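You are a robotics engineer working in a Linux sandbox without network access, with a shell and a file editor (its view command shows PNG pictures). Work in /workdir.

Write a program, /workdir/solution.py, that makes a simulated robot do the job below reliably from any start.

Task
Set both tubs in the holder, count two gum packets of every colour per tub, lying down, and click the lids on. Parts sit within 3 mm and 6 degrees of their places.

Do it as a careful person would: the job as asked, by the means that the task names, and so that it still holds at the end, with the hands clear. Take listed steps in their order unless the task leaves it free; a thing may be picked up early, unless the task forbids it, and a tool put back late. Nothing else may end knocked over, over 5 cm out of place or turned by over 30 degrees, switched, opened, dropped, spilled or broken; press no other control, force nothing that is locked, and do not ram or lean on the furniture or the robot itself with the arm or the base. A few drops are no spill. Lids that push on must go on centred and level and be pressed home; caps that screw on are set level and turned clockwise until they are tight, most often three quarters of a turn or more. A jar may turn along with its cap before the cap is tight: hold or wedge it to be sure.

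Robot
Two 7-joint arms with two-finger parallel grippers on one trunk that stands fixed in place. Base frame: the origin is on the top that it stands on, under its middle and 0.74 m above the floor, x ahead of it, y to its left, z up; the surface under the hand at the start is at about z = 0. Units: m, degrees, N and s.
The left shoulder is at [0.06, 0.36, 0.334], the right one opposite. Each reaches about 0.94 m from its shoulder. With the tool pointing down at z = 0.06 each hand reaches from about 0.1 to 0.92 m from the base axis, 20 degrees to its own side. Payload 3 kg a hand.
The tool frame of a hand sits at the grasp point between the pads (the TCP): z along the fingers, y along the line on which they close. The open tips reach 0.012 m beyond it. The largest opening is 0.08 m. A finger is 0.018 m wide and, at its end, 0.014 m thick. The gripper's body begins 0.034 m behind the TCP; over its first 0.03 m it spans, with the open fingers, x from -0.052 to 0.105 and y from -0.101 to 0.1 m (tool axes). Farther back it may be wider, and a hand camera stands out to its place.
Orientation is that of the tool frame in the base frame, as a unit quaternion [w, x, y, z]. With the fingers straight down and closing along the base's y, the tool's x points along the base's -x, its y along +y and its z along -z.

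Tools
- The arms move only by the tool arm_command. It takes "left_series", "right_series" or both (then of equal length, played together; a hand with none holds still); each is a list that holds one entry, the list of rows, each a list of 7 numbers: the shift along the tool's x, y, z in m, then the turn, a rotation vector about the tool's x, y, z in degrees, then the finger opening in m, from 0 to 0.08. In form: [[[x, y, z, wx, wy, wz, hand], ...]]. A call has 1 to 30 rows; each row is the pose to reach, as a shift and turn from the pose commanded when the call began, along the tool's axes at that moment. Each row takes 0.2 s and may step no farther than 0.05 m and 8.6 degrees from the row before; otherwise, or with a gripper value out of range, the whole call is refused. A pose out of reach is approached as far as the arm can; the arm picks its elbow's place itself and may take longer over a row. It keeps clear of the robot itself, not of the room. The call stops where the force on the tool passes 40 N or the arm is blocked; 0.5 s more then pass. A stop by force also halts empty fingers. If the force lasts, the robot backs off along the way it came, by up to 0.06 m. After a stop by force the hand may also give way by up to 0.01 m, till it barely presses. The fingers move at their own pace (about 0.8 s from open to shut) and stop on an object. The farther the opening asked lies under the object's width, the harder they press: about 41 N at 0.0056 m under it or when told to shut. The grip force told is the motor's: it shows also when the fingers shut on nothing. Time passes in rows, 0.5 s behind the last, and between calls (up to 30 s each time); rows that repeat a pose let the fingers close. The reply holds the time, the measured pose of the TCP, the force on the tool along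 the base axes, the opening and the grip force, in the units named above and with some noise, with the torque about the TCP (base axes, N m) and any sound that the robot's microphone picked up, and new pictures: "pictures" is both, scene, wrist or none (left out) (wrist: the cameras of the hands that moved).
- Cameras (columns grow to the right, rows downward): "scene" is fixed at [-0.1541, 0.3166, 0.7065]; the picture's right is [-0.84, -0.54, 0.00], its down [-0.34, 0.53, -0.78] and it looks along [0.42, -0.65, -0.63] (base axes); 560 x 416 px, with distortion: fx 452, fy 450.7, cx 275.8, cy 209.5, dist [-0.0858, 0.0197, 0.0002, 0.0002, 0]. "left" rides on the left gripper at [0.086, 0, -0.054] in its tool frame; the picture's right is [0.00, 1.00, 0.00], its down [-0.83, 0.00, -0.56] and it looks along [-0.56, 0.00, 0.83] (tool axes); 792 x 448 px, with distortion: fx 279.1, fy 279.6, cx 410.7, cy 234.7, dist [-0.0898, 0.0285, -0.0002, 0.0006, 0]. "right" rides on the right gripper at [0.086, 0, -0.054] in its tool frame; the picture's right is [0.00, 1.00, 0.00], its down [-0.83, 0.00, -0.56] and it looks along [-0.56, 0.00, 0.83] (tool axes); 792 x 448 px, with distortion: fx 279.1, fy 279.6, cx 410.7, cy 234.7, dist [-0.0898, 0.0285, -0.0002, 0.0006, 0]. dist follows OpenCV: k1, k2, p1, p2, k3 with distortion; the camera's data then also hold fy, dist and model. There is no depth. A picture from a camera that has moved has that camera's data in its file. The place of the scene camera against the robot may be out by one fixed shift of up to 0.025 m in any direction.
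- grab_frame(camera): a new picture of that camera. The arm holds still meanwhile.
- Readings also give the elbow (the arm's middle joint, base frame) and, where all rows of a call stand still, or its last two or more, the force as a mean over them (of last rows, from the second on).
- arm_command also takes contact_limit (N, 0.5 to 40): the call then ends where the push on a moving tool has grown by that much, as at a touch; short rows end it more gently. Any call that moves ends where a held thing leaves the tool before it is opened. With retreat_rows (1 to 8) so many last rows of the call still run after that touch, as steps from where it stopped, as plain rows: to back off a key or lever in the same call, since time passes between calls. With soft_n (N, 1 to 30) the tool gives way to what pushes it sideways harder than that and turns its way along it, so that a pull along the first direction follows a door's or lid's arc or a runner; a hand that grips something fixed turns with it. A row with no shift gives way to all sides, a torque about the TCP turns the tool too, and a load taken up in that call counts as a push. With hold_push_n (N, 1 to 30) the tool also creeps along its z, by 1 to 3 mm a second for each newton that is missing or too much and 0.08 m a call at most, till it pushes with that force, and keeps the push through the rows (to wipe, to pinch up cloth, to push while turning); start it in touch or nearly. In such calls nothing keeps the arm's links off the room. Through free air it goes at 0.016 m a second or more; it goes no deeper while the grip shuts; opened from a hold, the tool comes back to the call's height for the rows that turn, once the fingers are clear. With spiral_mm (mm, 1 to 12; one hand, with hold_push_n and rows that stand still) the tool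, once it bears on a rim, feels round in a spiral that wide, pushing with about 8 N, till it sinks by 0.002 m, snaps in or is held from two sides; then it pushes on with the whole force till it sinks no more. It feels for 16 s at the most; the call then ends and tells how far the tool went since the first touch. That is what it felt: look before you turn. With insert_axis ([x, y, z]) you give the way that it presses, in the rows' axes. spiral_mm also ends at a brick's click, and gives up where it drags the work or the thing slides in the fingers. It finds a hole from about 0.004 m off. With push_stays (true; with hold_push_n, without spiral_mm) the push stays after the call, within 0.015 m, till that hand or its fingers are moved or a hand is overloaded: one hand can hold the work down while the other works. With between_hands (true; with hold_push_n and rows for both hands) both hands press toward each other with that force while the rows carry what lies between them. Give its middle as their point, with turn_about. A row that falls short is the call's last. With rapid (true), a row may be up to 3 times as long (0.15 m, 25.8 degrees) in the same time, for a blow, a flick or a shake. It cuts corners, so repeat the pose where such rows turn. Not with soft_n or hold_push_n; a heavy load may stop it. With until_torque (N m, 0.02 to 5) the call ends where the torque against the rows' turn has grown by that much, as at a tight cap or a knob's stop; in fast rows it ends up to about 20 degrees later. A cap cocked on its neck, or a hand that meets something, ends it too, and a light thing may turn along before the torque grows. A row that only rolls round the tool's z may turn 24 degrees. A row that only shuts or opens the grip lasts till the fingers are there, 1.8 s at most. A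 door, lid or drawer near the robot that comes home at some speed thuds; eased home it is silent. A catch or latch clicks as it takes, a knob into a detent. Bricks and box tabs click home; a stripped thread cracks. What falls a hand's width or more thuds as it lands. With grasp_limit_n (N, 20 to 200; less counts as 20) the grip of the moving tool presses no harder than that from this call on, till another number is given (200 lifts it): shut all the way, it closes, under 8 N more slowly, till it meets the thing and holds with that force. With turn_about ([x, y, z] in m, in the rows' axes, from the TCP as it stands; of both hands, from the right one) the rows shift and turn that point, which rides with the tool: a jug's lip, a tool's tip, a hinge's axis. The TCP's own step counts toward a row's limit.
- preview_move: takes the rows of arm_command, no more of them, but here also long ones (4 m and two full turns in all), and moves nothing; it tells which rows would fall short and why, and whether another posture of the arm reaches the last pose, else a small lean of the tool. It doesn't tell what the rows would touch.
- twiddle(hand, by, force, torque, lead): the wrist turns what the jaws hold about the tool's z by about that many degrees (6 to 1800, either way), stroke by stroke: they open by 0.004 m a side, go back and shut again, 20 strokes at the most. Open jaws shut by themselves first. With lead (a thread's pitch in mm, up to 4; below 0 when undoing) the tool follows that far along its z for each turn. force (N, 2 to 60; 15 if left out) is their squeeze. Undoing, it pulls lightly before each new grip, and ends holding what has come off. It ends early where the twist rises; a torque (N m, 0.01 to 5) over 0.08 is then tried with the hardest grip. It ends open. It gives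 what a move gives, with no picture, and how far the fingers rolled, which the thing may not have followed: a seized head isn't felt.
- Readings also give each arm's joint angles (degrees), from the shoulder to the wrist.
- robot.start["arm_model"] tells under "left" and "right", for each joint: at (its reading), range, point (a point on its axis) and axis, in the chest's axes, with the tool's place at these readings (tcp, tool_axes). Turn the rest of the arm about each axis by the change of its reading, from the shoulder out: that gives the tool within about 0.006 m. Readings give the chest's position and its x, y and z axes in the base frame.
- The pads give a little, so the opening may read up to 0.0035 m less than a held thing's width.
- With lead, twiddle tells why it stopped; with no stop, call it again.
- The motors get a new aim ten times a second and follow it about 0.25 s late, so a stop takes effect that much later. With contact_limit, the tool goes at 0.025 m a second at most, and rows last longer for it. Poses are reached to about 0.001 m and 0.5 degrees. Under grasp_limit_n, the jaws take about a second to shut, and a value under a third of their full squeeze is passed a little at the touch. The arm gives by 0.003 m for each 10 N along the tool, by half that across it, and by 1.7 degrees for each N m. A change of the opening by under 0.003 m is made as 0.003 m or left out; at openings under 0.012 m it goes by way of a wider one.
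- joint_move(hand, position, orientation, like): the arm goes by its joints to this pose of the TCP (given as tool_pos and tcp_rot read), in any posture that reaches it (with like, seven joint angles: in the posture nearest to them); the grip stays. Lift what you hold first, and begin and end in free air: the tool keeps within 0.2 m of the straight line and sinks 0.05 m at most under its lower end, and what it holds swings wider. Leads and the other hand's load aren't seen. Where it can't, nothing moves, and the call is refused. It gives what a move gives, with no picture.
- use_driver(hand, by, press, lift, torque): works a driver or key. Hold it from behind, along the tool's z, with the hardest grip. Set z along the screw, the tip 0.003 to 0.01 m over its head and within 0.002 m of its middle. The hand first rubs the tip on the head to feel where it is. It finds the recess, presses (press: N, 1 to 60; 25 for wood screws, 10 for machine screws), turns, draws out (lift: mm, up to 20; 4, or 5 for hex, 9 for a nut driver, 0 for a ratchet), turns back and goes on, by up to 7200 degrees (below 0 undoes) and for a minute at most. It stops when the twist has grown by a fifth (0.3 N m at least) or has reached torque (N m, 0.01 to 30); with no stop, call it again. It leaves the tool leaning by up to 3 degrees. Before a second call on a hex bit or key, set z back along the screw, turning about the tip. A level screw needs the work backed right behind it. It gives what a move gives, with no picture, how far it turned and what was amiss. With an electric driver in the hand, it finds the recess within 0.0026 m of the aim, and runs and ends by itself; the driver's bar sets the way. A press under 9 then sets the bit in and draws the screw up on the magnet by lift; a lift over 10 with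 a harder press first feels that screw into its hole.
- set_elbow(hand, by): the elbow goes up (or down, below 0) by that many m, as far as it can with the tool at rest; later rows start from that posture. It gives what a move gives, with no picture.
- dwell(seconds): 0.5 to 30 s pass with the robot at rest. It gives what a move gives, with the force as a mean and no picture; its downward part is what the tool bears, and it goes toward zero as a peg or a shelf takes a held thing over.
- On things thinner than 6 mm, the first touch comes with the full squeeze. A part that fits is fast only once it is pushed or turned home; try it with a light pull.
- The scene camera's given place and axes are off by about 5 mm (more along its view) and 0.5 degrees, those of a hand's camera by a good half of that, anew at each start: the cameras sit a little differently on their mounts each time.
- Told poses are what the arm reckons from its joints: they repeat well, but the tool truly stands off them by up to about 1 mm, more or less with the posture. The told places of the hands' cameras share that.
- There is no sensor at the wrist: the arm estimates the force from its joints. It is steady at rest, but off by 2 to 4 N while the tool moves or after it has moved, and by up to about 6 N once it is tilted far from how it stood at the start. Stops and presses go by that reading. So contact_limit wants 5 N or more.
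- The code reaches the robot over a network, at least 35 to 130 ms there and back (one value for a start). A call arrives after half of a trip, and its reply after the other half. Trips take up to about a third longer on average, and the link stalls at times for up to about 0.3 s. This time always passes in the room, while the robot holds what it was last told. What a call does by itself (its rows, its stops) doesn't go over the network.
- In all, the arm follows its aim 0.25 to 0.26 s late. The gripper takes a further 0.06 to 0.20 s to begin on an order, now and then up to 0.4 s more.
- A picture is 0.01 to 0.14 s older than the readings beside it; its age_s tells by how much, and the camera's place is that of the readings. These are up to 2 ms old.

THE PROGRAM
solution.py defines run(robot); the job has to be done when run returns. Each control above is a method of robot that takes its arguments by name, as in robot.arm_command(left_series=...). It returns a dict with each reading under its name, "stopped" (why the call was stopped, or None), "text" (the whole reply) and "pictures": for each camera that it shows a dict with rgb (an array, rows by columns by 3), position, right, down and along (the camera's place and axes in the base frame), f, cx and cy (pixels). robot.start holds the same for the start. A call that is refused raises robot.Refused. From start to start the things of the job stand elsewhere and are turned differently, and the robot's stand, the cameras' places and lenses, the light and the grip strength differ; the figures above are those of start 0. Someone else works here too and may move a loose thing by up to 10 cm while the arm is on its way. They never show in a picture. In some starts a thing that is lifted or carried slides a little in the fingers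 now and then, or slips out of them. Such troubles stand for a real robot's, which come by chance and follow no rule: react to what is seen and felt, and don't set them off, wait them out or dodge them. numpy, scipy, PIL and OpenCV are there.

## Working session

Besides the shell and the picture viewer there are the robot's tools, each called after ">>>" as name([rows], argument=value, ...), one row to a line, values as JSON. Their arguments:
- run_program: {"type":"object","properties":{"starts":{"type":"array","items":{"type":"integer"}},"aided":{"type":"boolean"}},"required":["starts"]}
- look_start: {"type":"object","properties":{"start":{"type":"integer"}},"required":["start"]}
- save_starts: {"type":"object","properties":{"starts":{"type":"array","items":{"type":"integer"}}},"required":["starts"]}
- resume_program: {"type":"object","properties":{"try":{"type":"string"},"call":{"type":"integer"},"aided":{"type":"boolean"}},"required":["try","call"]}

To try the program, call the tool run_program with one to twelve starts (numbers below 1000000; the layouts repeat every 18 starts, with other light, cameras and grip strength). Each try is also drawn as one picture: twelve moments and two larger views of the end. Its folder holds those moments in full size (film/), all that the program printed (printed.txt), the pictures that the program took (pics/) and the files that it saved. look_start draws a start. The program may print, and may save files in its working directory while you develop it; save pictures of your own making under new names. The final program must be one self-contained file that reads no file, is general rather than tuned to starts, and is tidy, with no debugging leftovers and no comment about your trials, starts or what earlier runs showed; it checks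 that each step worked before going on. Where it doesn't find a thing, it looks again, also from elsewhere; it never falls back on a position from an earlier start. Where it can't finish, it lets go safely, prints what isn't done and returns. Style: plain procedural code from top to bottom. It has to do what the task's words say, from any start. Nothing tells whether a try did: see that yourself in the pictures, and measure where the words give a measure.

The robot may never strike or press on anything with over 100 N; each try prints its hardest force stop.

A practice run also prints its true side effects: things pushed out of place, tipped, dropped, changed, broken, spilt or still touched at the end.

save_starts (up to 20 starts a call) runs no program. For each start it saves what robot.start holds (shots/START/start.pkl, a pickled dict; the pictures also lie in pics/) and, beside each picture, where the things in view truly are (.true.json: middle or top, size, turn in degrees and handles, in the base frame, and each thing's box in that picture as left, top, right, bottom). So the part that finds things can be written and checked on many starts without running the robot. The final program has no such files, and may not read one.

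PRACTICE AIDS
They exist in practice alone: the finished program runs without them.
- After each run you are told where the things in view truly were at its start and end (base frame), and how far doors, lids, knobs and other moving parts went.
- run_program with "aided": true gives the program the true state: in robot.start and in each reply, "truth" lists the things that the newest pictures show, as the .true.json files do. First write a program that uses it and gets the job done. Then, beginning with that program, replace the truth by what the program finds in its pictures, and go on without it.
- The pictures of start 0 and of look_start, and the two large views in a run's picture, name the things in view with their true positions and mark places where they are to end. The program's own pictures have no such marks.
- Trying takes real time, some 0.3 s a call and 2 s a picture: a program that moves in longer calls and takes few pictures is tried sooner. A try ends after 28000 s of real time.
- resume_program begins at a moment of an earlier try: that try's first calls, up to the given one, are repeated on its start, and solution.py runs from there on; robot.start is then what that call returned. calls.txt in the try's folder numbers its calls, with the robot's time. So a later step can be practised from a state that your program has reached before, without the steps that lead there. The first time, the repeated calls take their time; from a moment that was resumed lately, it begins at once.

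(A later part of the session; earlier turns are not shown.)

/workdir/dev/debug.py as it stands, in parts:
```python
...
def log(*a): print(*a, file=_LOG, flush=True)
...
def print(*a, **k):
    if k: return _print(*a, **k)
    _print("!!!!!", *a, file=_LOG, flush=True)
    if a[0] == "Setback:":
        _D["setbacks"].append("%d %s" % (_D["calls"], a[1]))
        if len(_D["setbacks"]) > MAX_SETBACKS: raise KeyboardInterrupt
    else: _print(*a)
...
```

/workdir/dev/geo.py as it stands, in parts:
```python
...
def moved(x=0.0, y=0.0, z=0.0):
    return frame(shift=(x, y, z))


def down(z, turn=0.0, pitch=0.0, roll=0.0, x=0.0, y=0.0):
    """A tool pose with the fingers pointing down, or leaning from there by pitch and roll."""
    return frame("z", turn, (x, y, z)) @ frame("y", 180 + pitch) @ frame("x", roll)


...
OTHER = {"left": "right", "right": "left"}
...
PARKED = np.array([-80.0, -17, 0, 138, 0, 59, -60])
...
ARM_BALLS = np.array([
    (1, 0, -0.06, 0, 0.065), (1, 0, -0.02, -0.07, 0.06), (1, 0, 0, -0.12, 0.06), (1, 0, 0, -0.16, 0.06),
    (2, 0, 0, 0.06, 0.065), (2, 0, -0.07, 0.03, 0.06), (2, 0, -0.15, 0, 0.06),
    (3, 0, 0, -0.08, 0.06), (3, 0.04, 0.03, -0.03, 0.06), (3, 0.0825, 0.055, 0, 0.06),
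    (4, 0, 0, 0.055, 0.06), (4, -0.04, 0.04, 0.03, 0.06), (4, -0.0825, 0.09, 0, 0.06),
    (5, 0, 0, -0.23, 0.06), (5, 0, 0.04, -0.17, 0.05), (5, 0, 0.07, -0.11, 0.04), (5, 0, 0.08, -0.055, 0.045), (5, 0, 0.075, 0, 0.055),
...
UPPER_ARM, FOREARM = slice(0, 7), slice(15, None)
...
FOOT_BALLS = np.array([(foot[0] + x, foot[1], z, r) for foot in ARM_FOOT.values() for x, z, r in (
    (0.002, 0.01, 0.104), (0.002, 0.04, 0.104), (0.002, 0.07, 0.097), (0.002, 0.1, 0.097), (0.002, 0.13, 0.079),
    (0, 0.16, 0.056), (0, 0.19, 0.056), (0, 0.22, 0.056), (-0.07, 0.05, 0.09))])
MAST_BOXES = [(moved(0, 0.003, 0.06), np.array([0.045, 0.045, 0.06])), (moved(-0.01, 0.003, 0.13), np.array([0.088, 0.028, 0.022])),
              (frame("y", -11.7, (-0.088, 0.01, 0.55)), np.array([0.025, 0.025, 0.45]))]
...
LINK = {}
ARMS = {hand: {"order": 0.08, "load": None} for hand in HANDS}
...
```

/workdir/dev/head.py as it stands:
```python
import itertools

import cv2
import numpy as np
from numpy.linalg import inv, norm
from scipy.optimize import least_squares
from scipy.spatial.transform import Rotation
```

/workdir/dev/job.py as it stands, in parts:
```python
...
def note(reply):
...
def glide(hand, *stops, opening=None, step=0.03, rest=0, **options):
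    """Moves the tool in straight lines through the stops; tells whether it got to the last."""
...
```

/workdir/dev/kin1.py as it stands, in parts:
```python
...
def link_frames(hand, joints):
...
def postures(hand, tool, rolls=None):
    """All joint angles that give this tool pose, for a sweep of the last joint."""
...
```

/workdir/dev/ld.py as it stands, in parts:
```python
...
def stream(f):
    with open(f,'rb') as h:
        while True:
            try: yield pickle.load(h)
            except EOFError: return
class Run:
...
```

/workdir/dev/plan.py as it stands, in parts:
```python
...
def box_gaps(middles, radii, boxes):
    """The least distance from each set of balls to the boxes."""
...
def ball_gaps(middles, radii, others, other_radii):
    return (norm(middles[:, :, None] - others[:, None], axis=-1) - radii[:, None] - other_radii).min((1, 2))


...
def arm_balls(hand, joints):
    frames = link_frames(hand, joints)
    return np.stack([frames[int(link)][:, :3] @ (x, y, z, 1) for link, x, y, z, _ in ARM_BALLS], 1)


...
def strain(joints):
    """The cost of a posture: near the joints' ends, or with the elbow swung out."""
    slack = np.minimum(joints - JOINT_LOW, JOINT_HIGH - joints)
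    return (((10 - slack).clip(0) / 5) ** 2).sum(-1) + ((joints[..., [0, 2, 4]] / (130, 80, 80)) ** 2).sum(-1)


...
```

```bash
cd /workdir; cat > dev/lg <<'E'
#!/bin/bash
# lg run from to : log lines between call numbers
awk -v a=$2 -v b=$3 '/^[0-9]+ /{n=$1} n>=a && n<=b' /workdir/runs/$1/log.txt | sed -E "s/np.float64//g; s/stopped in row ([0-9]+) \((left|right) hand\): /r\1 /; s/ arm_c / /; s/the force on the tool changed by as much as was asked.{0,40}/touch /" | cut -c1-${4:-210}
E
chmod +x dev/lg; grep -h REFUSED runs/012*/log.txt | cut -c1-520 | awk 'NR%5==1' | head -8; grep -c REFUSED runs/012*/log.txt; grep -h '!!!' runs/012*/log.txt | sort | uniq -c
```

```text
84 joint_move REFUSED it found no way there; nothing moved {'hand': 'left', 'position': [0.26201652320359203, -0.29382720092038106, 0.14000000000000049], 'orientation': [1.8080510489460029e-16, 0.05972839236497362, 0.998214665863759, -3.168671654008265e-16], 'like': [64.55111455347054, 36.83278258515321, 9.636629940034538, 94.96944549562551, -7.659637958734237, 48.84227640019253, 70.5]}
217 joint_move REFUSED it found no way there; nothing moved {'hand': 'left', 'position': [0.32941212509275497, -0.39690168981432783, 0.14], 'orientation': [0.05224448975999174, 0.9968842502910181, -0.05901473719209021, -0.0030928313212098034], 'like': [67.88213002642675, 59.198774086522235, 3.6022276645906572, 55.85565576130827, -0.4122286229055021, 59.65421475967321, -117.0]}
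102 joint_move REFUSED it found no way there; nothing moved {'hand': 'left', 'position': [0.32381496118250475, -0.3234581093083896, 0.13999999999999993], 'orientation': [4.092750279524712e-16, 0.9500057133838828, 0.3122325167851351, 4.7725202424856496e-18], 'like': [61.80037935949406, 45.58404606848873, 9.464139268530914, 79.55589832940288, -8.190609047760887, 55.52724229715341, -70.5]}
96 joint_move REFUSED it found no way there; nothing moved {'hand': 'left', 'position': [0.2516132553164877, -0.3557609438883485, 0.14000000000000007], 'orientation': [-0.02110125745844744, 0.9508279051846885, -0.30176204051020444, -0.06648836411649188], 'like': [66.84414711804297, 52.18011433880011, 10.907179798891832, 66.82560961891164, -3.876325507218553, 67.82408223863126, -139.5]}
91 joint_move REFUSED it found no way there; nothing moved {'hand': 'right', 'position': [0.3180910072245456, -0.37707892562130674, 0.12499999999999997], 'orientation': [0.00010094414065687347, 0.9975630057699958, -0.0014435684661039557, 0.06975640070628152], 'like': [83.92022529664149, -17.253321242573946, -72.65249018367179, 161.92112501660242, 128.85301872686983, -23.341739036240114, 58.5]}
170 joint_move REFUSED it found no way there; nothing moved {'hand': 'right', 'position': [0.31809100722454553, -0.3770789256213065, 0.12499999999999983], 'orientation': [0.00010094414065682226, 0.9975630057699958, -0.001443568466104084, 0.06975640070628143], 'like': [83.92022529664155, -17.25332124257389, -72.65249018367183, 161.92112501660242, 128.8530187268699, -23.341739036240057, 58.5]}
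runs/012_start11/log.txt:7
runs/012_start19/log.txt:4
runs/012_start2/log.txt:5
runs/012_start22/log.txt:3
runs/012_start26/log.txt:7
runs/012_start5/log.txt:4
      1 !!!!! Setback: a green is not where it was
      1 !!!!! Setback: a tub has been moved
      2 !!!!! Setback: a tub is not where it was
      1 !!!!! Setback: a white is not where it was
     23 !!!!! Setback: the left arm refuses the way
      7 !!!!! Setback: the right arm refuses the way
      6 !!!!! Setback: the right hand was held up
      1 !!!!! Setback: the tub does not go into its pocket
```

```bash
cd /workdir; python3 - <<'E'
exec(open('/workdir/dev/ld.py').read())
for r in sorted(glob.glob('runs/012*')):
    R=Run(r[5:]); last=None; seen=set()
    for i,(name,kw,rep) in enumerate(R.rec):
        if isinstance(rep,str):
            h=kw['hand']; q=np.array(last[h+'_joint angles']); L=np.array(kw['like']); key=(tuple(q.round(-1)),tuple(L.round(-1)))
            if key in seen: continue
            seen.add(key); P=link_frames(h,np.linspace(q,L,40))[-1][:,:3,3]
            print(r[9:],i,h[0],q.round().astype(int),'->',L.round().astype(int),P[0],P[-1],'stray %.3f'%norm(P-np.linspace(P[0],P[-1],40),axis=1).max(),'low %.3f'%P[:,2].min(),rep[:25])
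        else: last=rep
print('ok ones with large changes')
for r in sorted(glob.glob('runs/01[12]*')):
    R=list(stream(r+'/rec.pkl')); last=None
    for i,(name,kw,rep) in enumerate(R):
        if isinstance(rep,str): continue
        if name=='joint_move':
            h=kw['hand']; q=np.array(last[h+'_joint angles']); L=np.array(kw['like']); off=abs(L-rep[h+'_joint angles']).max()
            if (kw['position'][1]<-0.28 and h=='left') or off>25: print(r[9:],i,h[0],q.round().astype(int),'->',L.round().astype(int),np.round(kw['position'],3),'got',np.round(rep[h+'_joint angles']).astype(int))
        last=rep
E
```

```text
start11 84 l [  44   14   14  136   -6   30 -117] -> [65 37 10 95 -8 49 70] [ 0.321 -0.074  0.125] [ 0.262 -0.294  0.14 ] stray 0.016 low 0.125 it found no way there; no
start11 86 l [  44   10   15  136   -4   34 -118] -> [  65   37   10   95   -8   49 -110] [ 0.32  -0.074  0.15 ] [ 0.262 -0.294  0.14 ] stray 0.016 low 0.140 it found no way there; no
start11 87 l [  44   10   15  136   -4   34 -118] -> [  71   66   -2   42    2   72 -117] [ 0.32  -0.074  0.15 ] [ 0.328 -0.394  0.14 ] stray 0.063 low 0.140 it found no way there; no
start11 88 l [  44   10   15  136   -4   34 -118] -> [71 66 -2 42  2 72 63] [ 0.32  -0.074  0.15 ] [ 0.328 -0.394  0.14 ] stray 0.063 low 0.140 it found no way there; no
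start11 216 l [ 29  23  12  82 -10  77 -95] -> [  64   61   17   53  -16   68 -108] [ 0.596 -0.053  0.371] [ 0.292 -0.393  0.14 ] stray 0.052 low 0.140 it found no way there; no
start11 217 l [ 29  23  12  82 -10  77 -95] -> [  68   59    4   56    0   60 -117] [ 0.596 -0.053  0.371] [ 0.329 -0.397  0.14 ] stray 0.049 low 0.140 it found no way there; no
start11 218 l [ 29  23  12  82 -10  77 -95] -> [68 59  4 56  0 60 63] [ 0.596 -0.053  0.371] [ 0.329 -0.397  0.14 ] stray 0.049 low 0.140 it found no way there; no
start19 99 l [ 23  15   7 109  -6  57 -64] -> [ 62  44  12  82 -11  55 -66] [0.595 0.064 0.27 ] [ 0.284 -0.329  0.14 ] stray 0.057 low 0.140 it found no way there; no
start19 100 l [ 23  15   7 109  -6  57 -64] -> [ 62  37  13  96 -10  49 -64] [0.595 0.064 0.27 ] [ 0.257 -0.292  0.14 ] stray 0.054 low 0.140 it found no way there; no
start19 101 l [ 23  15   7 109  -6  57 -64] -> [ 73  44  -1  83   1  54 108] [0.595 0.064 0.27 ] [ 0.284 -0.329  0.14 ] stray 0.058 low 0.140 it found no way there; no
start19 102 l [ 23  15   7 109  -6  57 -64] -> [ 62  46   9  80  -8  56 -70] [0.595 0.064 0.27 ] [ 0.324 -0.323  0.14 ] stray 0.053 low 0.140 it found no way there; no
start2 91 l [61 31 11 96 -7 54 75] -> [66 61  9 52 -3 64 36] [ 0.285 -0.28   0.2  ] [ 0.315 -0.401  0.14 ] stray 0.014 low 0.140 it found no way there; no
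start2 93 l [ 60  50   9  59  -4  70 -40] -> [  66   61    9   52   -3   64 -144] [ 0.374 -0.353  0.225] [ 0.315 -0.401  0.14 ] stray 0.003 low 0.140 it found no way there; no
start2 94 l [ 60  50   9  59  -4  70 -40] -> [  63   46   14   81   -7   50 -138] [ 0.374 -0.353  0.225] [ 0.252 -0.356  0.14 ] stray 0.007 low 0.140 it found no way there; no
start2 95 l [ 60  50   9  59  -4  70 -40] -> [63 46 14 81 -7 50 42] [ 0.374 -0.353  0.225] [ 0.252 -0.356  0.14 ] stray 0.007 low 0.140 it found no way there; no
start2 96 l [ 60  50   9  59  -4  70 -40] -> [  67   52   11   67   -4   68 -140] [ 0.374 -0.353  0.225] [ 0.252 -0.356  0.14 ] stray 0.004 low 0.140 it found no way there; no
start22 104 l [  44    2    7  153   -1   25 -128] -> [ 61  52  11  68 -10  61  60] [0.321 0.03  0.126] [ 0.338 -0.35   0.14 ] stray 0.044 low 0.126 it found no way there; no
start22 106 l [  44   -2    8  152    0   29 -129] -> [  61   52   11   68  -10   61 -120] [0.321 0.03  0.15 ] [ 0.338 -0.35   0.14 ] stray 0.046 low 0.140 it found no way there; no
start22 107 l [  44   -2    8  152    0   29 -129] -> [  64   44   12   84  -10   54 -114] [0.321 0.03  0.15 ] [ 0.262 -0.332  0.14 ] stray 0.038 low 0.140 it found no way there; no
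start26 75 r [ 27 -11 -50 160  53   3  -7] -> [  84  -17  -73  162  129  -23 -122] [ 0.445 -0.563  0.182] [ 0.318 -0.377  0.125] stray 0.039 low 0.125 it found no way there; no
start26 91 r [ 28  -6 -35 154  64   8  18] -> [ 84 -17 -73 162 129 -23  58] [ 0.512 -0.459  0.198] [ 0.318 -0.377  0.125] stray 0.038 low 0.125 it found no way there; no
start26 106 r [ -37   -4   26  161   12   15 -202] -> [ 84 -17 -73 162 129 -23  58] [ 0.449 -0.45   0.14 ] [ 0.318 -0.377  0.125] stray 0.109 low 0.125 it found no way there; no
start26 122 r [ -36   -4   25  161   14   16 -203] -> [ 84 -17 -73 162 129 -23  58] [ 0.45 -0.45  0.14] [ 0.318 -0.377  0.125] stray 0.107 low 0.125 it found no way there; no
start26 138 r [ -46   -5   35  161   17   15 -208] -> [ 84 -17 -73 162 129 -23  58] [ 0.45  -0.451  0.14 ] [ 0.318 -0.377  0.125] stray 0.109 low 0.125 it found no way there; no
start26 154 r [ -44   -5   33  161   16   16 -207] -> [ 84 -17 -73 162 129 -23  58] [ 0.45 -0.45  0.14] [ 0.318 -0.377  0.125] stray 0.110 low 0.125 it found no way there; no
start26 170 r [ -33   -4   21  161   11   15 -201] -> [ 84 -17 -73 162 129 -23  58] [ 0.45  -0.451  0.14 ] [ 0.318 -0.377  0.125] stray 0.108 low 0.125 it found no way there; no
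start5 96 l [ 53   7  12 138  -6  37 -20] -> [  62   50   17   73  -16   59 -108] [ 0.268 -0.084  0.16 ] [ 0.262 -0.362  0.14 ] stray 0.027 low 0.140 it found no way there; no
start5 97 l [ 53   7  12 138  -6  37 -20] -> [  65   52   11   68  -10   61 -114] [ 0.268 -0.084  0.16 ] [ 0.302 -0.363  0.14 ] stray 0.031 low 0.140 it found no way there; no
start5 98 l [ 53   7  12 138  -6  37 -20] -> [  65   56    7   61   -6   64 -118] [ 0.268 -0.084  0.16 ] [ 0.342 -0.363  0.14 ] stray 0.036 low 0.140 it found no way there; no
start5 99 l [ 53   7  12 138  -6  37 -20] -> [  68   46    8   80   -4   49 -114] [ 0.268 -0.084  0.16 ] [ 0.262 -0.362  0.14 ] stray 0.023 low 0.140 it found no way there; no
ok ones with large changes
start2 3 r [23 28  2 67 -1 86 25] -> [-29   5   1 102  -1  72 -18] [ 0.584 -0.634  0.395] got [21 25  2 71 -1 83 22]
start2 4 r [21 25  2 71 -1 83 22] -> [-29   4   1 104  -1  71 -19] [ 0.572 -0.641  0.393] got [20 23  2 74 -2 82 21]
start2 5 r [20 23  2 74 -2 82 21] -> [-30   3   1 106  -1  70 -20] [ 0.566 -0.644  0.392] got [19 21  1 77 -1 80 18]
start2 6 r [19 21  1 77 -1 80 18] -> [-31   2   1 108  -1  70 -21] [ 0.556 -0.65   0.39 ] got [18 19  1 80 -2 78 16]
start2 7 r [18 19  1 80 -2 78 16] -> [-31   1   0 109  -1  69 -22] [ 0.548 -0.655  0.388] got [15 17  0 84 -1 77 13]
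start2 8 r [15 17  0 84 -1 77 13] -> [-32   0   0 111  -1  68 -23] [ 0.535 -0.664  0.386] got [13 15 -2 87 -1 75 10]
start5 26 l [ 14 -15   0 135   0  60 -67] -> [  63   31   12   95   -8   54 -102] [ 0.253 -0.29   0.2  ] got [  61   31   14   96   -9   54 -101]
start11 89 l [  44   10   15  136   -4   34 -118] -> [61 37 10 95 -8 49 68] [ 0.3   -0.281  0.14 ] got [62 37  9 95 -7 49 67]
start19 120 l [  43    3    8  152    0   25 -129] -> [ 57  40  11  89  -9  51 108] [ 0.345 -0.283  0.14 ] got [ 58  40  10  89  -8  51 107]
start19 172 r [  39    6   15  141    8   38 -132] -> [ 82   1 -11 151 -17  26  87] [0.2  0.05 0.14] got [ 55   2  16 151 -19  26  88]
start2 84 l [  44    3    8  153    0   25 -128] -> [60 37 11 94 -9 49 39] [ 0.304 -0.282  0.14 ] got [60 37 11 94 -8 50 39]
start2 89 l [60 36 11 95 -8 50 39] -> [61 31 11 95 -7 55 75] [ 0.284 -0.281  0.2  ] got [61 31 11 96 -7 54 75]
start2 92 l [61 31 11 96 -7 54 75] -> [ 61  50   7  59  -3  70 -41] [ 0.374 -0.352  0.225] got [ 60  50   9  59  -4  70 -40]
start2 97 l [ 60  50   9  59  -4  70 -40] -> [  53   45   12   81  -11   55 -147] [ 0.395 -0.288  0.14 ] got [  54   45   12   81  -10   55 -148]
start22 108 l [  44   -2    8  152    0   29 -129] -> [ 59  56  12  60 -11  64  57] [ 0.378 -0.348  0.14 ] got [ 59  56  11  60 -10  64  56]
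```

```bash
cd /workdir; python3 - <<'E'
exec(open('/workdir/dev/ld.py').read())
rows=[]
for r in sorted(glob.glob('runs/01[12]*')):
    R=list(stream(r+'/rec.pkl'))
    for i,(name,kw,rep) in enumerate(R):
        if name=='joint_move' and not (not isinstance(rep,str) and rep['stopped']):
            h=kw['hand']; L=np.array(kw['like']) if isinstance(rep,str) else np.array(rep[h+'_joint angles'])
            m=arm_balls(h,L)[0]; rad=ARM_BALLS[:,4]; o=arm_balls(OTHER[h],PARKED)[0]
            D=norm(m[:,None]-o,axis=-1)-rad[:,None]-rad; a,b=np.unravel_index(D.argmin(),D.shape)
            mast=[box_gaps(m[None,k:k+1],rad[k:k+1],MAST_BOXES)[0] for k in range(len(rad))]
            ax=np.hypot(m[:,0],m[:,1])-rad
            own=ball_gaps(m[None,FOREARM],rad[FOREARM],m[None,UPPER_ARM],rad[UPPER_ARM])[0]
            foot=ball_gaps(m[None,7:],rad[7:],FOOT_BALLS[None,:,:3],FOOT_BALLS[:,3])[0]
            rows.append((isinstance(rep,str),h[0],round(D.min()*1000),a,b,round(ax.min()*1000),ax.argmin(),round(own*1000),round(foot*1000),tuple(np.round(kw['position'],2)),tuple(L.round().astype(int))))
rows=sorted(set(rows),key=lambda r:r[2])
for r in rows:
    if r[0] or r[2]<150 or r[5]<130 or r[7]<90: print(str(r).replace('np.int64','').replace('np.float64','').replace('(','').replace(')',''))
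E
```

```text
True, 'l', 26, 19, 4, 83, 10, 371, 106, 0.26, -0.36, 0.14, 62, 50, 17, 73, -16, 59, -108
False, 'r', 28, 17, 0, 125, 9, 318, 86, 0.22, 0.28, 0.14, 52, 37, 26, 98, -10, 50, -102
True, 'l', 29, 21, 4, 83, 10, 356, 102, 0.26, -0.33, 0.14, 64, 44, 12, 84, -10, 54, -114
True, 'l', 29, 21, 4, 83, 10, 356, 49, 0.25, -0.36, 0.14, 63, 46, 14, 81, -7, 50, 42
True, 'l', 29, 21, 4, 83, 10, 356, 78, 0.25, -0.36, 0.14, 63, 46, 14, 81, -7, 50, -138
True, 'l', 30, 18, 4, 68, 10, 369, 87, 0.25, -0.36, 0.14, 67, 52, 11, 67, -4, 68, -140
True, 'l', 30, 19, 4, 70, 10, 356, 108, 0.26, -0.36, 0.14, 68, 46, 8, 80, -4, 49, -114
False, 'r', 34, 17, 0, 100, 9, 329, 78, 0.3, 0.28, 0.14, 62, 38, 9, 94, -7, 50, 72
False, 'l', 34, 22, 4, 105, 11, 338, 118, 0.25, -0.29, 0.2, 61, 31, 14, 96, -9, 54, -101
True, 'l', 35, 21, 4, 96, 10, 338, 109, 0.26, -0.29, 0.14, 62, 37, 13, 96, -10, 49, -64
False, 'r', 39, 21, 0, 97, 14, 282, 105, 0.21, 0.22, 0.14, 60, 25, 16, 116, -11, 41, -68
True, 'l', 39, 21, 4, 90, 10, 338, 50, 0.26, -0.29, 0.14, 65, 37, 10, 95, -8, 49, 70
True, 'l', 39, 21, 4, 90, 10, 338, 105, 0.26, -0.29, 0.14, 65, 37, 10, 95, -8, 49, -110
False, 'r', 41, 21, 0, 113, 14, 291, 60, 0.23, 0.24, 0.14, 60, 28, 16, 112, -11, 42, 79
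False, 'r', 41, 21, 0, 99, 9, 310, 44, 0.25, 0.26, 0.14, 65, 31, 9, 104, -7, 45, 89
True, 'l', 42, 18, 4, 76, 10, 382, 137, 0.29, -0.39, 0.14, 64, 61, 17, 53, -16, 68, -108
False, 'r', 42, 17, 0, 109, 9, 314, 125, 0.27, 0.27, 0.14, 59, 34, 14, 101, -11, 47, -94
False, 'l', 45, 26, 4, 109, 10, 336, 86, 0.28, -0.28, 0.2, 61, 31, 11, 96, -7, 54, 75
True, 'l', 49, 19, 4, 61, 10, 350, 64, 0.28, -0.33, 0.14, 73, 44, -1, 83, 1, 54, 108
False, 'l', 49, 25, 4, 123, 13, 287, 118, 0.22, -0.19, 0.2, 53, 15, 21, 120, -8, 45, -101
False, 'r', 50, 23, 0, 106, 14, 282, 122, 0.24, 0.21, 0.2, 53, 18, 21, 117, -9, 47, -102
False, 'r', 50, 23, 0, 105, 15, 281, 121, 0.24, 0.21, 0.2, 52, 18, 21, 117, -9, 47, -101
True, 'l', 52, 21, 4, 90, 10, 358, 112, 0.28, -0.33, 0.14, 62, 44, 12, 82, -11, 55, -66
False, 'r', 55, 21, 0, 63, 15, 263, 77, 0.18, 0.19, 0.14, 61, 20, 17, 124, -9, 37, -88
False, 'r', 56, 21, 0, 63, 15, 261, 78, 0.18, 0.19, 0.14, 61, 20, 17, 125, -10, 37, -87
True, 'l', 57, 18, 4, 80, 10, 372, 145, 0.3, -0.36, 0.14, 65, 52, 11, 68, -10, 61, -114
False, 'r', 57, 17, 0, 114, 9, 324, 146, 0.32, 0.27, 0.14, 58, 36, 11, 96, -9, 48, -79
False, 'r', 61, 17, 0, 117, 9, 328, 172, 0.31, 0.28, 0.2, 58, 32, 12, 94, -8, 55, -107
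True, 'l', 63, 18, 4, 60, 10, 376, 89, 0.33, -0.39, 0.14, 71, 66, -2, 42, 2, 72, 63
True, 'l', 63, 18, 4, 60, 10, 376, 163, 0.33, -0.39, 0.14, 71, 66, -2, 42, 2, 72, -117
False, 'r', 66, 17, 0, 124, 9, 315, 148, 0.28, 0.26, 0.2, 57, 28, 15, 101, -9, 52, -104
False, 'l', 67, 21, 4, 117, 10, 319, 80, 0.27, -0.25, 0.14, 58, 31, 14, 106, -10, 44, 71
True, 'l', 67, 18, 4, 75, 10, 377, 92, 0.32, -0.4, 0.14, 66, 61, 9, 52, -3, 64, 36
True, 'l', 67, 18, 4, 75, 10, 377, 146, 0.32, -0.4, 0.14, 66, 61, 9, 52, -3, 64, -144
False, 'l', 67, 21, 4, 116, 10, 319, 80, 0.27, -0.25, 0.14, 58, 31, 14, 106, -10, 44, 70
False, 'r', 71, 17, 0, 116, 9, 309, 101, 0.3, 0.24, 0.14, 60, 31, 9, 105, -7, 45, 71
True, 'l', 71, 18, 4, 71, 10, 374, 89, 0.33, -0.4, 0.14, 68, 59, 4, 56, 0, 60, 63
True, 'l', 71, 18, 4, 71, 10, 374, 166, 0.33, -0.4, 0.14, 68, 59, 4, 56, 0, 60, -117
False, 'r', 75, 23, 0, 133, 14, 296, 149, 0.27, 0.22, 0.2, 53, 22, 18, 110, -9, 49, -104
False, 'l', 75, 21, 4, 115, 10, 340, 143, 0.29, -0.28, 0.14, 57, 37, 15, 96, -12, 49, -67
False, 'r', 75, 21, 0, 125, 9, 292, 129, 0.26, 0.22, 0.14, 57, 27, 15, 112, -10, 42, -94
False, 'l', 78, 21, 4, 102, 10, 338, 84, 0.3, -0.28, 0.14, 62, 37, 9, 95, -7, 49, 67
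False, 'l', 79, 23, 4, 104, 18, 238, 130, 0.17, -0.12, 0.2, 56, 2, 20, 138, -1, 40, 77
False, 'l', 83, 21, 4, 106, 10, 340, 114, 0.3, -0.28, 0.14, 60, 37, 11, 94, -8, 50, 39
False, 'r', 85, 17, 0, 131, 9, 300, 164, 0.3, 0.23, 0.14, 54, 30, 15, 108, -10, 44, -76
False, 'l', 85, 21, 4, 121, 10, 318, 124, 0.28, -0.24, 0.14, 57, 30, 13, 107, -10, 44, -118
True, 'l', 87, 18, 4, 84, 10, 375, 180, 0.34, -0.36, 0.14, 65, 56, 7, 61, -6, 64, -118
True, 'l', 89, 19, 4, 96, 10, 360, 145, 0.32, -0.32, 0.14, 62, 46, 9, 80, -8, 56, -70
True, 'l', 91, 18, 4, 96, 10, 372, 169, 0.34, -0.35, 0.14, 61, 52, 11, 68, -10, 61, -120
True, 'l', 91, 18, 4, 96, 10, 372, 99, 0.34, -0.35, 0.14, 61, 52, 11, 68, -10, 61, 60
False, 'l', 99, 23, 4, 103, 10, 374, 185, 0.37, -0.35, 0.23, 60, 50, 9, 59, -4, 70, -40
False, 'r', 99, 17, 0, 142, 9, 305, 180, 0.31, 0.23, 0.2, 51, 25, 17, 106, -9, 51, -107
False, 'r', 103, 21, 0, 116, 15, 268, 139, 0.25, 0.18, 0.14, 56, 21, 14, 122, -9, 38, -96
False, 'r', 109, 21, 0, 136, 15, 276, 173, 0.28, 0.19, 0.14, 54, 23, 15, 119, -9, 39, -76
False, 'l', 112, 23, 4, 121, 10, 327, 143, 0.33, -0.24, 0.14, 57, 33, 9, 101, -7, 46, 35
False, 'r', 112, 17, 0, 139, 9, 285, 130, 0.3, 0.2, 0.14, 53, 25, 13, 115, -9, 41, 70
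False, 'l', 120, 21, 4, 114, 10, 347, 117, 0.35, -0.28, 0.14, 58, 40, 10, 89, -8, 51, 107
False, 'l', 123, 18, 4, 107, 10, 377, 134, 0.38, -0.35, 0.14, 59, 56, 11, 60, -10, 64, 56
False, 'l', 126, 21, 4, 114, 13, 241, 151, 0.19, -0.12, 0.14, 58, 11, 16, 138, -6, 32, -10
False, 'l', 128, 21, 4, 127, 10, 337, 179, 0.34, -0.26, 0.14, 55, 36, 12, 96, -10, 48, -116
False, 'l', 128, 23, 4, 122, 13, 230, 141, 0.2, -0.1, 0.14, 56, 8, 17, 141, -5, 30, 76
False, 'l', 128, 23, 4, 119, 13, 229, 141, 0.2, -0.1, 0.14, 60, 8, 12, 142, -4, 30, 76
False, 'l', 128, 23, 4, 119, 13, 229, 142, 0.2, -0.1, 0.14, 60, 8, 13, 141, -4, 30, 76
False, 'l', 128, 23, 4, 121, 13, 230, 141, 0.2, -0.1, 0.14, 56, 8, 16, 142, -5, 30, 76
False, 'l', 129, 21, 4, 127, 10, 337, 178, 0.34, -0.26, 0.14, 55, 36, 12, 96, -9, 48, -116
False, 'l', 129, 23, 4, 119, 13, 229, 141, 0.2, -0.1, 0.14, 60, 8, 12, 141, -3, 30, 75
False, 'l', 129, 23, 4, 122, 13, 230, 142, 0.2, -0.1, 0.14, 56, 8, 17, 141, -4, 31, 76
False, 'r', 132, 23, 0, 97, 16, 244, 155, 0.25, 0.13, 0.14, 53, 15, 16, 132, -7, 34, -97
False, 'r', 147, 17, 0, 150, 9, 309, 218, 0.4, 0.19, 0.14, 50, 31, 8, 105, -6, 45, 28
False, 'r', 147, 17, 0, 150, 9, 309, 220, 0.4, 0.19, 0.14, 50, 31, 8, 105, -6, 45, 31
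False, 'r', 167, 25, 0, 45, 17, 163, 173, 0.2, 0.05, 0.14, 55, 2, 16, 151, -19, 26, 88
False, 'r', 170, 25, 0, 47, 17, 188, 179, 0.2, 0.05, 0.14, 56, 2, 15, 150, -1, 28, 72
False, 'l', 170, 23, 4, 103, 26, 201, 179, 0.2, -0.05, 0.14, 60, 2, 11, 150, -1, 28, 72
False, 'r', 170, 25, 0, 47, 17, 187, 179, 0.2, 0.05, 0.14, 54, 2, 17, 150, -1, 28, 72
False, 'r', 170, 25, 0, 47, 17, 186, 179, 0.2, 0.05, 0.14, 52, 2, 18, 150, -1, 28, 72
False, 'l', 170, 23, 4, 103, 26, 201, 179, 0.2, -0.05, 0.14, 60, 2, 11, 150, -1, 28, 71
False, 'l', 170, 23, 4, 104, 26, 201, 179, 0.2, -0.05, 0.14, 59, 2, 12, 150, 0, 28, 71
False, 'l', 170, 23, 4, 103, 26, 200, 179, 0.2, -0.05, 0.14, 60, 2, 11, 150, 0, 28, 71
False, 'l', 170, 23, 4, 103, 26, 201, 179, 0.2, -0.05, 0.14, 59, 2, 12, 150, -1, 28, 72
False, 'l', 171, 23, 4, 104, 26, 200, 179, 0.2, -0.05, 0.14, 56, 2, 15, 150, -1, 28, 71
False, 'l', 171, 23, 4, 104, 26, 200, 180, 0.2, -0.05, 0.14, 58, 2, 13, 150, -1, 28, 72
False, 'r', 171, 25, 0, 47, 17, 187, 179, 0.2, 0.05, 0.14, 54, 2, 17, 150, -1, 28, 72
False, 'l', 171, 23, 4, 104, 26, 200, 179, 0.2, -0.05, 0.14, 59, 2, 12, 150, -1, 28, 71
False, 'r', 195, 25, 0, 35, 17, 164, 231, 0.18, 0.0, 0.2, 55, -17, 18, 158, 8, 38, 66
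False, 'r', 206, 23, 0, 68, 17, 174, 232, 0.22, 0.0, 0.2, 58, -14, 9, 156, 4, 38, -117
False, 'r', 213, 25, 0, 54, 17, 159, 213, 0.2, 0.0, 0.14, 56, -5, 13, 159, 3, 26, 67
False, 'r', 214, 25, 0, 57, 17, 159, 215, 0.2, 0.0, 0.14, 53, -5, 16, 158, 2, 26, 67
False, 'r', 214, 25, 0, 54, 17, 158, 213, 0.2, 0.0, 0.14, 54, -5, 15, 159, 2, 26, 67
False, 'r', 228, 23, 0, 67, 17, 155, 224, 0.21, -0.03, 0.2, 53, -19, 14, 161, 7, 38, -120
False, 'r', 228, 23, 0, 67, 17, 155, 224, 0.21, -0.03, 0.2, 53, -19, 14, 161, 8, 38, -120
False, 'r', 243, 21, 0, 105, 16, 199, 234, 0.27, 0.02, 0.15, 56, 1, 5, 149, 0, 30, -29
False, 'r', 244, 23, 0, 60, 17, 140, 189, 0.19, -0.03, 0.14, 60, -9, 10, 164, 3, 25, -154
False, 'r', 244, 23, 0, 61, 17, 141, 189, 0.19, -0.03, 0.14, 61, -9, 9, 164, 3, 25, -153
False, 'r', 261, 23, 0, 123, 16, 178, 232, 0.29, -0.03, 0.2, 40, -13, 16, 154, 6, 38, -129
False, 'r', 301, 9, 7, 71, 9, 50, 106, 0.32, -0.37, 0.15, -56, -42, 56, 174, 65, 62, 33
True, 'r', 561, 4, 7, 289, 4, 53, 60, 0.32, -0.38, 0.13, 84, -17, -73, 162, 129, -23, -122
True, 'r', 561, 4, 7, 289, 4, 53, 140, 0.32, -0.38, 0.12, 84, -17, -73, 162, 129, -23, 58
```

```bash
cd /workdir; cat > dev/probe1.py <<'E'
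def jm(robot,h,T,like=None):
    *v,w=Rotation.from_matrix(T[:3,:3]).as_quat().tolist()
    try:
        r=robot.joint_move(hand=h,position=T[:3,3].tolist(),orientation=[w,*v],**({} if like is None else {'like':list(map(float,like))})); note(r); ARMS[h]['aim']=T
        return np.round(r[h+'_joint angles']).astype(int).tolist(), r['stopped']
    except robot.Refused as e: return 'REFUSED'
def jq(robot,h,q): return jm(robot,h,link_frames(h,np.array(q,float))[-1][0],q)
def run(robot):
    import os
    K=int(os.getcwd().split('start')[-1])//18
    F=open('log.txt','w'); P=lambda *a: print(*a,file=F,flush=True)
    LINK['robot']=robot; note(robot.start)
    for hand, arm in ARMS.items():
        x, _, z = arm["aim"][:3, 3]
        raised = moved(z=max(0.42 - z, 0)) @ arm["aim"]
        glide(hand, raised, moved(x=min(0.48 - x, 0)) @ raised)
    if K==0:
        jq(robot,'right',PARKED); home=[44,5,15,136,-4,40,-118]
        for q in ([65,37,10,95,-8,49,-110],[68,59,4,56,0,60,-117]):
            T=link_frames('left',np.array(q,float))[-1][0]
            jq(robot,'left',home); P('nolike',jm(robot,'left',T))
            Q=postures('left',T,np.arange(q[6]-40,q[6]+40,1.0)); Q=Q[(Q[:,1]>0)&(abs(Q[:,4])<90)]
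            for j3 in (-40,-20,0,20,30,45):
                L=Q[np.argmin(abs(Q[:,2]-j3))]; m=arm_balls('left',L)[0]
                if abs(ARMS['left']['joints']-home).max()>5: jq(robot,'left',home)
                P(L.round(),m[10].round(3),round((np.hypot(m[:,0],m[:,1])-ARM_BALLS[:,4]).min(),3),jm(robot,'left',T,L))
        jq(robot,'left',home)
        T=link_frames('left',np.array([65,37,10,95,-8,49,-110.]))[-1][0]
        P('glide',glide('left',moved(z=.03)@T,T),ARMS['left']['joints'],ARMS['left']['tool'][:3,3],LINK['reply']['text'][:600])
        P('back',jq(robot,'left',home))
        P('park2',jq(robot,'right',[-110,-17,0,138,0,59,-60])); P(jq(robot,'left',[65,37,10,95,-8,49,-110]))
    else:
        jq(robot,'left',PARKED); home=[0,-10,0,155,0,35,-100]
        for pitch in (0,8,12):
          for z in (0.125,):
            T=down(z,0,pitch,x=0.32,y=-0.38); Q=postures('right',T); c=strain(Q); seen=[]
            jq(robot,'right',home); P('pitch',pitch,'nolike',jm(robot,'right',T))
            for k in np.argsort(c):
                if any(abs(Q[k]-s).max()<40 for s in seen): continue
                seen.append(Q[k])
                if abs(ARMS['right']['joints']-home).max()>5: jq(robot,'right',home)
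                res=jm(robot,'right',T,Q[k]); P(Q[k].round(),round(c[k],1),res)
                if res!='REFUSED':
                    P('    down',glide('right',moved(z=-.075)@T,step=0.012),ARMS['right']['joints'].round(),ARMS['right']['tool'][:3,3]); P('    up',glide('right',T),ARMS['right']['joints'].round(),ARMS['right']['tool'][:3,3])
                if len(seen)>4: break
        P(robot.start['arm_model']['right'])
E
cat dev/head.py dev/geo.py dev/kin1.py dev/see.py dev/plan.py dev/job.py dev/probe1.py > solution.py
```

```text
(no output)
```

>>> run_program(starts=[11,26], aided=true)

```text
start 11: the program ran to its end; ended at 32 s after 26 calls; force stops 0; side effects: none; picture: runs/013_start11/film.png
truly, at the start (base frame, m): clear gum tub middle [0.403, 0.188, 0.033], turned 33.0 degrees; thick gum packet middle [0.268, -0.247, 0.019], turned -7.0 degrees; thick gum packet middle [0.263, -0.293, 0.019], turned -7.0 degrees; thick gum packet middle [0.17, 0.142, 0.019], turned -8.0 degrees; thick gum packet middle [0.261, 0.222, 0.019], turned -8.0 degrees; thick gum packet middle [0.254, 0.176, 0.019], turned -8.0 degrees; thick gum packet middle [0.248, 0.131, 0.019], turned -8.0 degrees; thick gum packet middle [0.191, 0.279, 0.019], turned -8.0 degrees; thick gum packet middle [0.184, 0.233, 0.019], turned -8.0 degrees; clear gum tub middle [0.194, -0.029, 0.033], turned 40.0 degrees; thick gum packet middle [0.252, -0.384, 0.019], turned -7.0 degrees; thick gum packet middle [0.329, -0.394, 0.019], turned -7.0 degrees; thick gum packet middle [0.346, -0.257, 0.019], turned -7.0 degrees; thick gum packet middle [0.34, -0.303, 0.019], turned -7.0 degrees; thick gum packet middle [0.257, -0.339, 0.019], turned -7.0 degrees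; thick gum packet middle [0.335, -0.348, 0.019], turned -7.0 degrees
truly, at the end (base frame, m): clear gum tub middle [0.403, 0.188, 0.033], turned 33.0 degrees; thick gum packet middle [0.17, 0.142, 0.019], turned -8.0 degrees; thick gum packet middle [0.191, 0.279, 0.019], turned -8.0 degrees; thick gum packet middle [0.184, 0.233, 0.019], turned -8.0 degrees; clear gum tub middle [0.194, -0.029, 0.033], turned 40.0 degrees; thick gum packet middle [0.177, 0.188, 0.019], turned -8.0 degrees; red tub lid middle [0.493, 0.383, 0.008], turned -161.0 degrees; red tub lid middle [0.439, -0.052, 0.008], turned -35.0 degrees; wooden gum rack middle [0.299, -0.321, 0.007], turned -97.0 degrees

start 26: the program ran to its end; ended at 97 s after 44 calls; force stops 0; side effects: none; picture: runs/013_start26/film.png
truly, at the start (base frame, m): clear gum tub middle [0.45, -0.51, 0.033], turned -120.0 degrees; thick gum packet middle [0.132, -0.622, 0.019], turned 36.0 degrees; thick gum packet middle [0.159, -0.659, 0.019], turned 36.0 degrees; thick gum packet middle [0.194, -0.269, 0.019], turned 21.0 degrees; thick gum packet middle [0.233, -0.155, 0.019], turned 21.0 degrees; thick gum packet middle [0.25, -0.198, 0.019], turned 21.0 degrees; thick gum packet middle [0.266, -0.241, 0.019], turned 21.0 degrees; thick gum packet middle [0.144, -0.14, 0.019], turned 21.0 degrees; thick gum packet middle [0.16, -0.183, 0.019], turned 21.0 degrees; clear gum tub middle [0.41, -0.668, 0.033], turned -77.0 degrees; thick gum packet middle [0.213, -0.733, 0.019], turned 36.0 degrees; thick gum packet middle [0.276, -0.687, 0.019], turned 36.0 degrees; thick gum packet middle [0.195, -0.576, 0.019], turned 36.0 degrees; thick gum packet middle [0.222,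 -0.613, 0.019], turned 36.0 degrees; thick gum packet middle [0.186, -0.696, 0.019], turned 36.0 degrees; thick gum packet middle [0.249, -0.65, 0.019], turned 36.0 degrees
truly, at the end (base frame, m): clear gum tub middle [0.45, -0.51, 0.033], turned -120.0 degrees; thick gum packet middle [0.194, -0.269, 0.019], turned 21.0 degrees; thick gum packet middle [0.233, -0.155, 0.019], turned 21.0 degrees; thick gum packet middle [0.25, -0.198, 0.019], turned 21.0 degrees; thick gum packet middle [0.266, -0.241, 0.019], turned 21.0 degrees; thick gum packet middle [0.144, -0.14, 0.019], turned 21.0 degrees; thick gum packet middle [0.16, -0.183, 0.019], turned 21.0 degrees; thick gum packet middle [0.177, -0.226, 0.019], turned 21.0 degrees; thick gum packet middle [0.217, -0.112, 0.019], turned 21.0 degrees; red tub lid middle [0.396, -0.082, 0.008], turned -139.0 degrees; red tub lid middle [0.623, -0.713, 0.008], turned 172.0 degrees; gum tub leaflet middle [0.619, -0.45, 0.133], turned -89.0 degrees; wooden gum rack middle [0.205, -0.191, 0.007], turned -69.0 degrees; wooden lollipop rack middle [0.29, 0.655, 0.016], turned -90.0 degrees
```

```bash
cd /workdir; cut -c1-900 runs/013_start11/log.txt runs/013_start26/log.txt
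```

```text
nolike ([43, 44, 37, 94, -31, 54, -97], None)
[ 107.   45.  -40.   93.   34.   55. -134.] [-0.014  0.076  0.488] -0.027 REFUSED
[  90.   38.  -20.   95.   16.   50. -124.] [0.034 0.089 0.522] 0.022 REFUSED
[  74.   37.   -1.   95.    0.   49. -115.] [0.078 0.1   0.538] 0.067 REFUSED
[  56.   39.   21.   95.  -17.   50. -105.] [0.128 0.114 0.545] 0.112 REFUSED
[  48.   41.   31.   94.  -26.   52. -100.] [0.156 0.122 0.543] 0.138 ([47, 41, 31, 94, -26, 52, -100], None)
[ 37.  48.  45.  93. -39.  57. -93.] [0.199 0.135 0.533] 0.18 ([37, 47, 45, 93, -38, 57, -93], None)
nolike REFUSED
[  91.   66.  -41.   54.   45.   67. -132.] [0.069 0.031 0.37 ] 0.015 REFUSED
[  82.   61.  -21.   55.   25.   62. -126.] [0.086 0.037 0.403] 0.034 REFUSED
[  69.   59.    1.   56.    3.   60. -118.] [0.116 0.047 0.427] 0.066 REFUSED
[  59.   61.   20.   56.  -16.   61. -111.] [0.147 0.058 0.438] 0.098 REFUSED
[  55.   63.   29.   55.  -25.   62. -108.] [0.161 0.063 0.439] 0.113 REFUSED
[  48.   68.   44.   54.  -41.   66. -103.] [0.188 0.072 0.436] 0.142 REFUSED
glide True [  51.    40.    26.7   94.4  -21.8   51.1 -102.2] [ 0.2529 -0.2953  0.1378] t: 26.9
left_tool_pos: [0.2529, -0.2953, 0.1378]
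left_tcp_rot: [-0.002, 0.997, -0.073, -0.001]
left_ft_force: [-0.5, -0.5, 1.2]
left_wrist_torque: [0.04, 0.08, -0.14]
left_opening: 0.0799
left_gripper_force: 0.0
left_joint angles: [51.0, 40.0, 26.7, 94.4, -21.8, 51.1, -102.2]
left_elbow: [0.194, 0.1351, 0.529]
right_tool_pos: [0.1372, -0.7998, 0.3263]
right_tcp_rot: [-0.002, 0.174, 0.985, 0.001]
right_ft_force: [-1.0, 0.9, 0.3]
right_wrist_torque: [0.0, -0.07, 0.02]
right_opening: 0.0799
right_gripper_force: 0.1
right_joint angles: [-79.4, -16.8, -0.6, 137.8, -0.3, 59.2, -59.7]
right_elbow: [0
back ([42, 5, 18, 136, -4, 40, -118], None)
park2 ([-106, -17, -4, 138, -1, 59, -59], None)
([63, 37, 12, 95, -10, 50, -109], None)
pitch 0 nolike ([-79, 23, 87, 155, 134, -33, -131], None)
[ -71.   12.   74.  151.  154.  -28. -153.] 5.7 ([-73, 13, 77, 152, 152, -28, -151], None)
    down True [ -36.   20.   45.  155.  125.  -17. -120.] [ 0.32   -0.3802  0.0499]
    up True [ -72.   13.   76.  152.  151.  -28. -150.] [ 0.3197 -0.38    0.1247]
[ 52. -73. -86. 174. -84.  74.  45.] 6.2 REFUSED
[-61. -75.  86. 174.  85.  76. -54.] 6.2 REFUSED
[ 108.  -14. -103.  152.  151.  -28. -150.] 7.0 ([104, -17, -98, 153, 144, -30, -142], None)
    down True [ 141.  -21. -131.  156.  120.  -18. -114.] [ 0.3197 -0.3793  0.0505]
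    up True [ 104.  -16.  -98.  153.  145.  -29. -142.] [ 0.3197 -0.3802  0.1246]
[119.  75. -94. 174.  85.  76. -54.] 7.1 REFUSED
pitch 8 nolike ([-65, -63, 83, 169, 71, 70, -51], None)
[ 58. -70. -85. 169. -75.  77.  45.] 3.2 REFUSED
[-67. -76.  87. 169.  77.  82. -54.] 3.2 REFUSED
[113.  76. -93. 169.  77.  82. -54.] 3.9 REFUSED
[-120.   89.   91.  168.  -83.   95.   48.] 3.9 REFUSED
[-53. -34.  65. 173.  48.  44. -36.] 4.1 ([-50, -32, 62, 173, 45, 42, -34], None)
    down True [-116.   -7.  123.  173.   30.   13.  -24.] [ 0.32   -0.3801  0.0499]
    up True [-49. -30.  59. 173.  43.  40. -32.] [ 0.3199 -0.3794  0.1251]
pitch 12 nolike ([-67, -54, 81, 168, 63, 64, -47], None)
[ 60. -60. -83. 167. -66.  71.  42.] 2.4 REFUSED
[-67. -56.  82. 167.  64.  67. -48.] 2.4 ([-67, -54, 81, 168, 62, 64, -47], None)
    down True [-83. -48. 104. 164.  77.  53. -53.] [ 0.3199 -0.38    0.0499]
    up True [-66. -53.  81. 168.  62.  64. -46.] [ 0.3203 -0.3793  0.1251]
[ 27. -21. -38. 172. -23.  39.  12.] 3.1 ([25, -20, -35, 172, -22, 39, 11], None)
    down True [ 35.   4. -36. 171.   6.  18.  -7.] [ 0.3203 -0.3798  0.0502]
    up True [ 28. -22. -40. 172. -25.  40.  13.] [ 0.3193 -0.3802  0.1252]
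[110.  76. -93. 166.  74.  84. -54.] 3.1 ([110, 74, -94, 166, 73, 82, -53], None)
    down True [103.  71. -76. 164.  87.  74. -56.] [ 0.32   -0.3797  0.0496]
    up True [111.  73. -94. 166.  72.  81. -53.] [ 0.3199 -0.3798  0.1252]
[-117.   83.   92.  166.  -77.   92.   48.] 3.2 REFUSED
{'at': [-88.83, -19.39, 0.02, 145.59, -0.05, 53.88, -88.85], 'range': [[-164.0, 164.0], [-99.0, 99.0], [-164.0, 164.0], [6.0, 174.0], [-164.0, 164.0], [-33.0, 179.0], [-209.0, 119.0]], 'point': [[0.06, -0.36, 0.0], [0.06, -0.36, 0.0], [0.0579, -0.2551, 0.2981], [0.0595, -0.3329, 0.3255], [0.0669, -0.6914, 0.1653], [0.0669, -0.6914, 0.1653], [0.0687, -0.7793, 0.0581]], 'axis': [[0.0, 0.0, 1.0], [0.9998, 0.0204, 0.0], [-0.0068, 0.3319, 0.9433], [0.9998, 0.0208, -0.0001], [0.0167, -0.8068, -0.5906], [0.9998, 0.0213, -0.0008], [-0.0008, 0.0014, -1.0]], 'slides': [False, False, False, False, False, False, False], 'tcp': [0.0686, -0.7791, -0.0419], 'tool_axes': [[-1.0, -0.0013, 0.0008], [-0.0013, 1.0, 0.0014], [-0.0008, 0.0014, -1.0]]}
```

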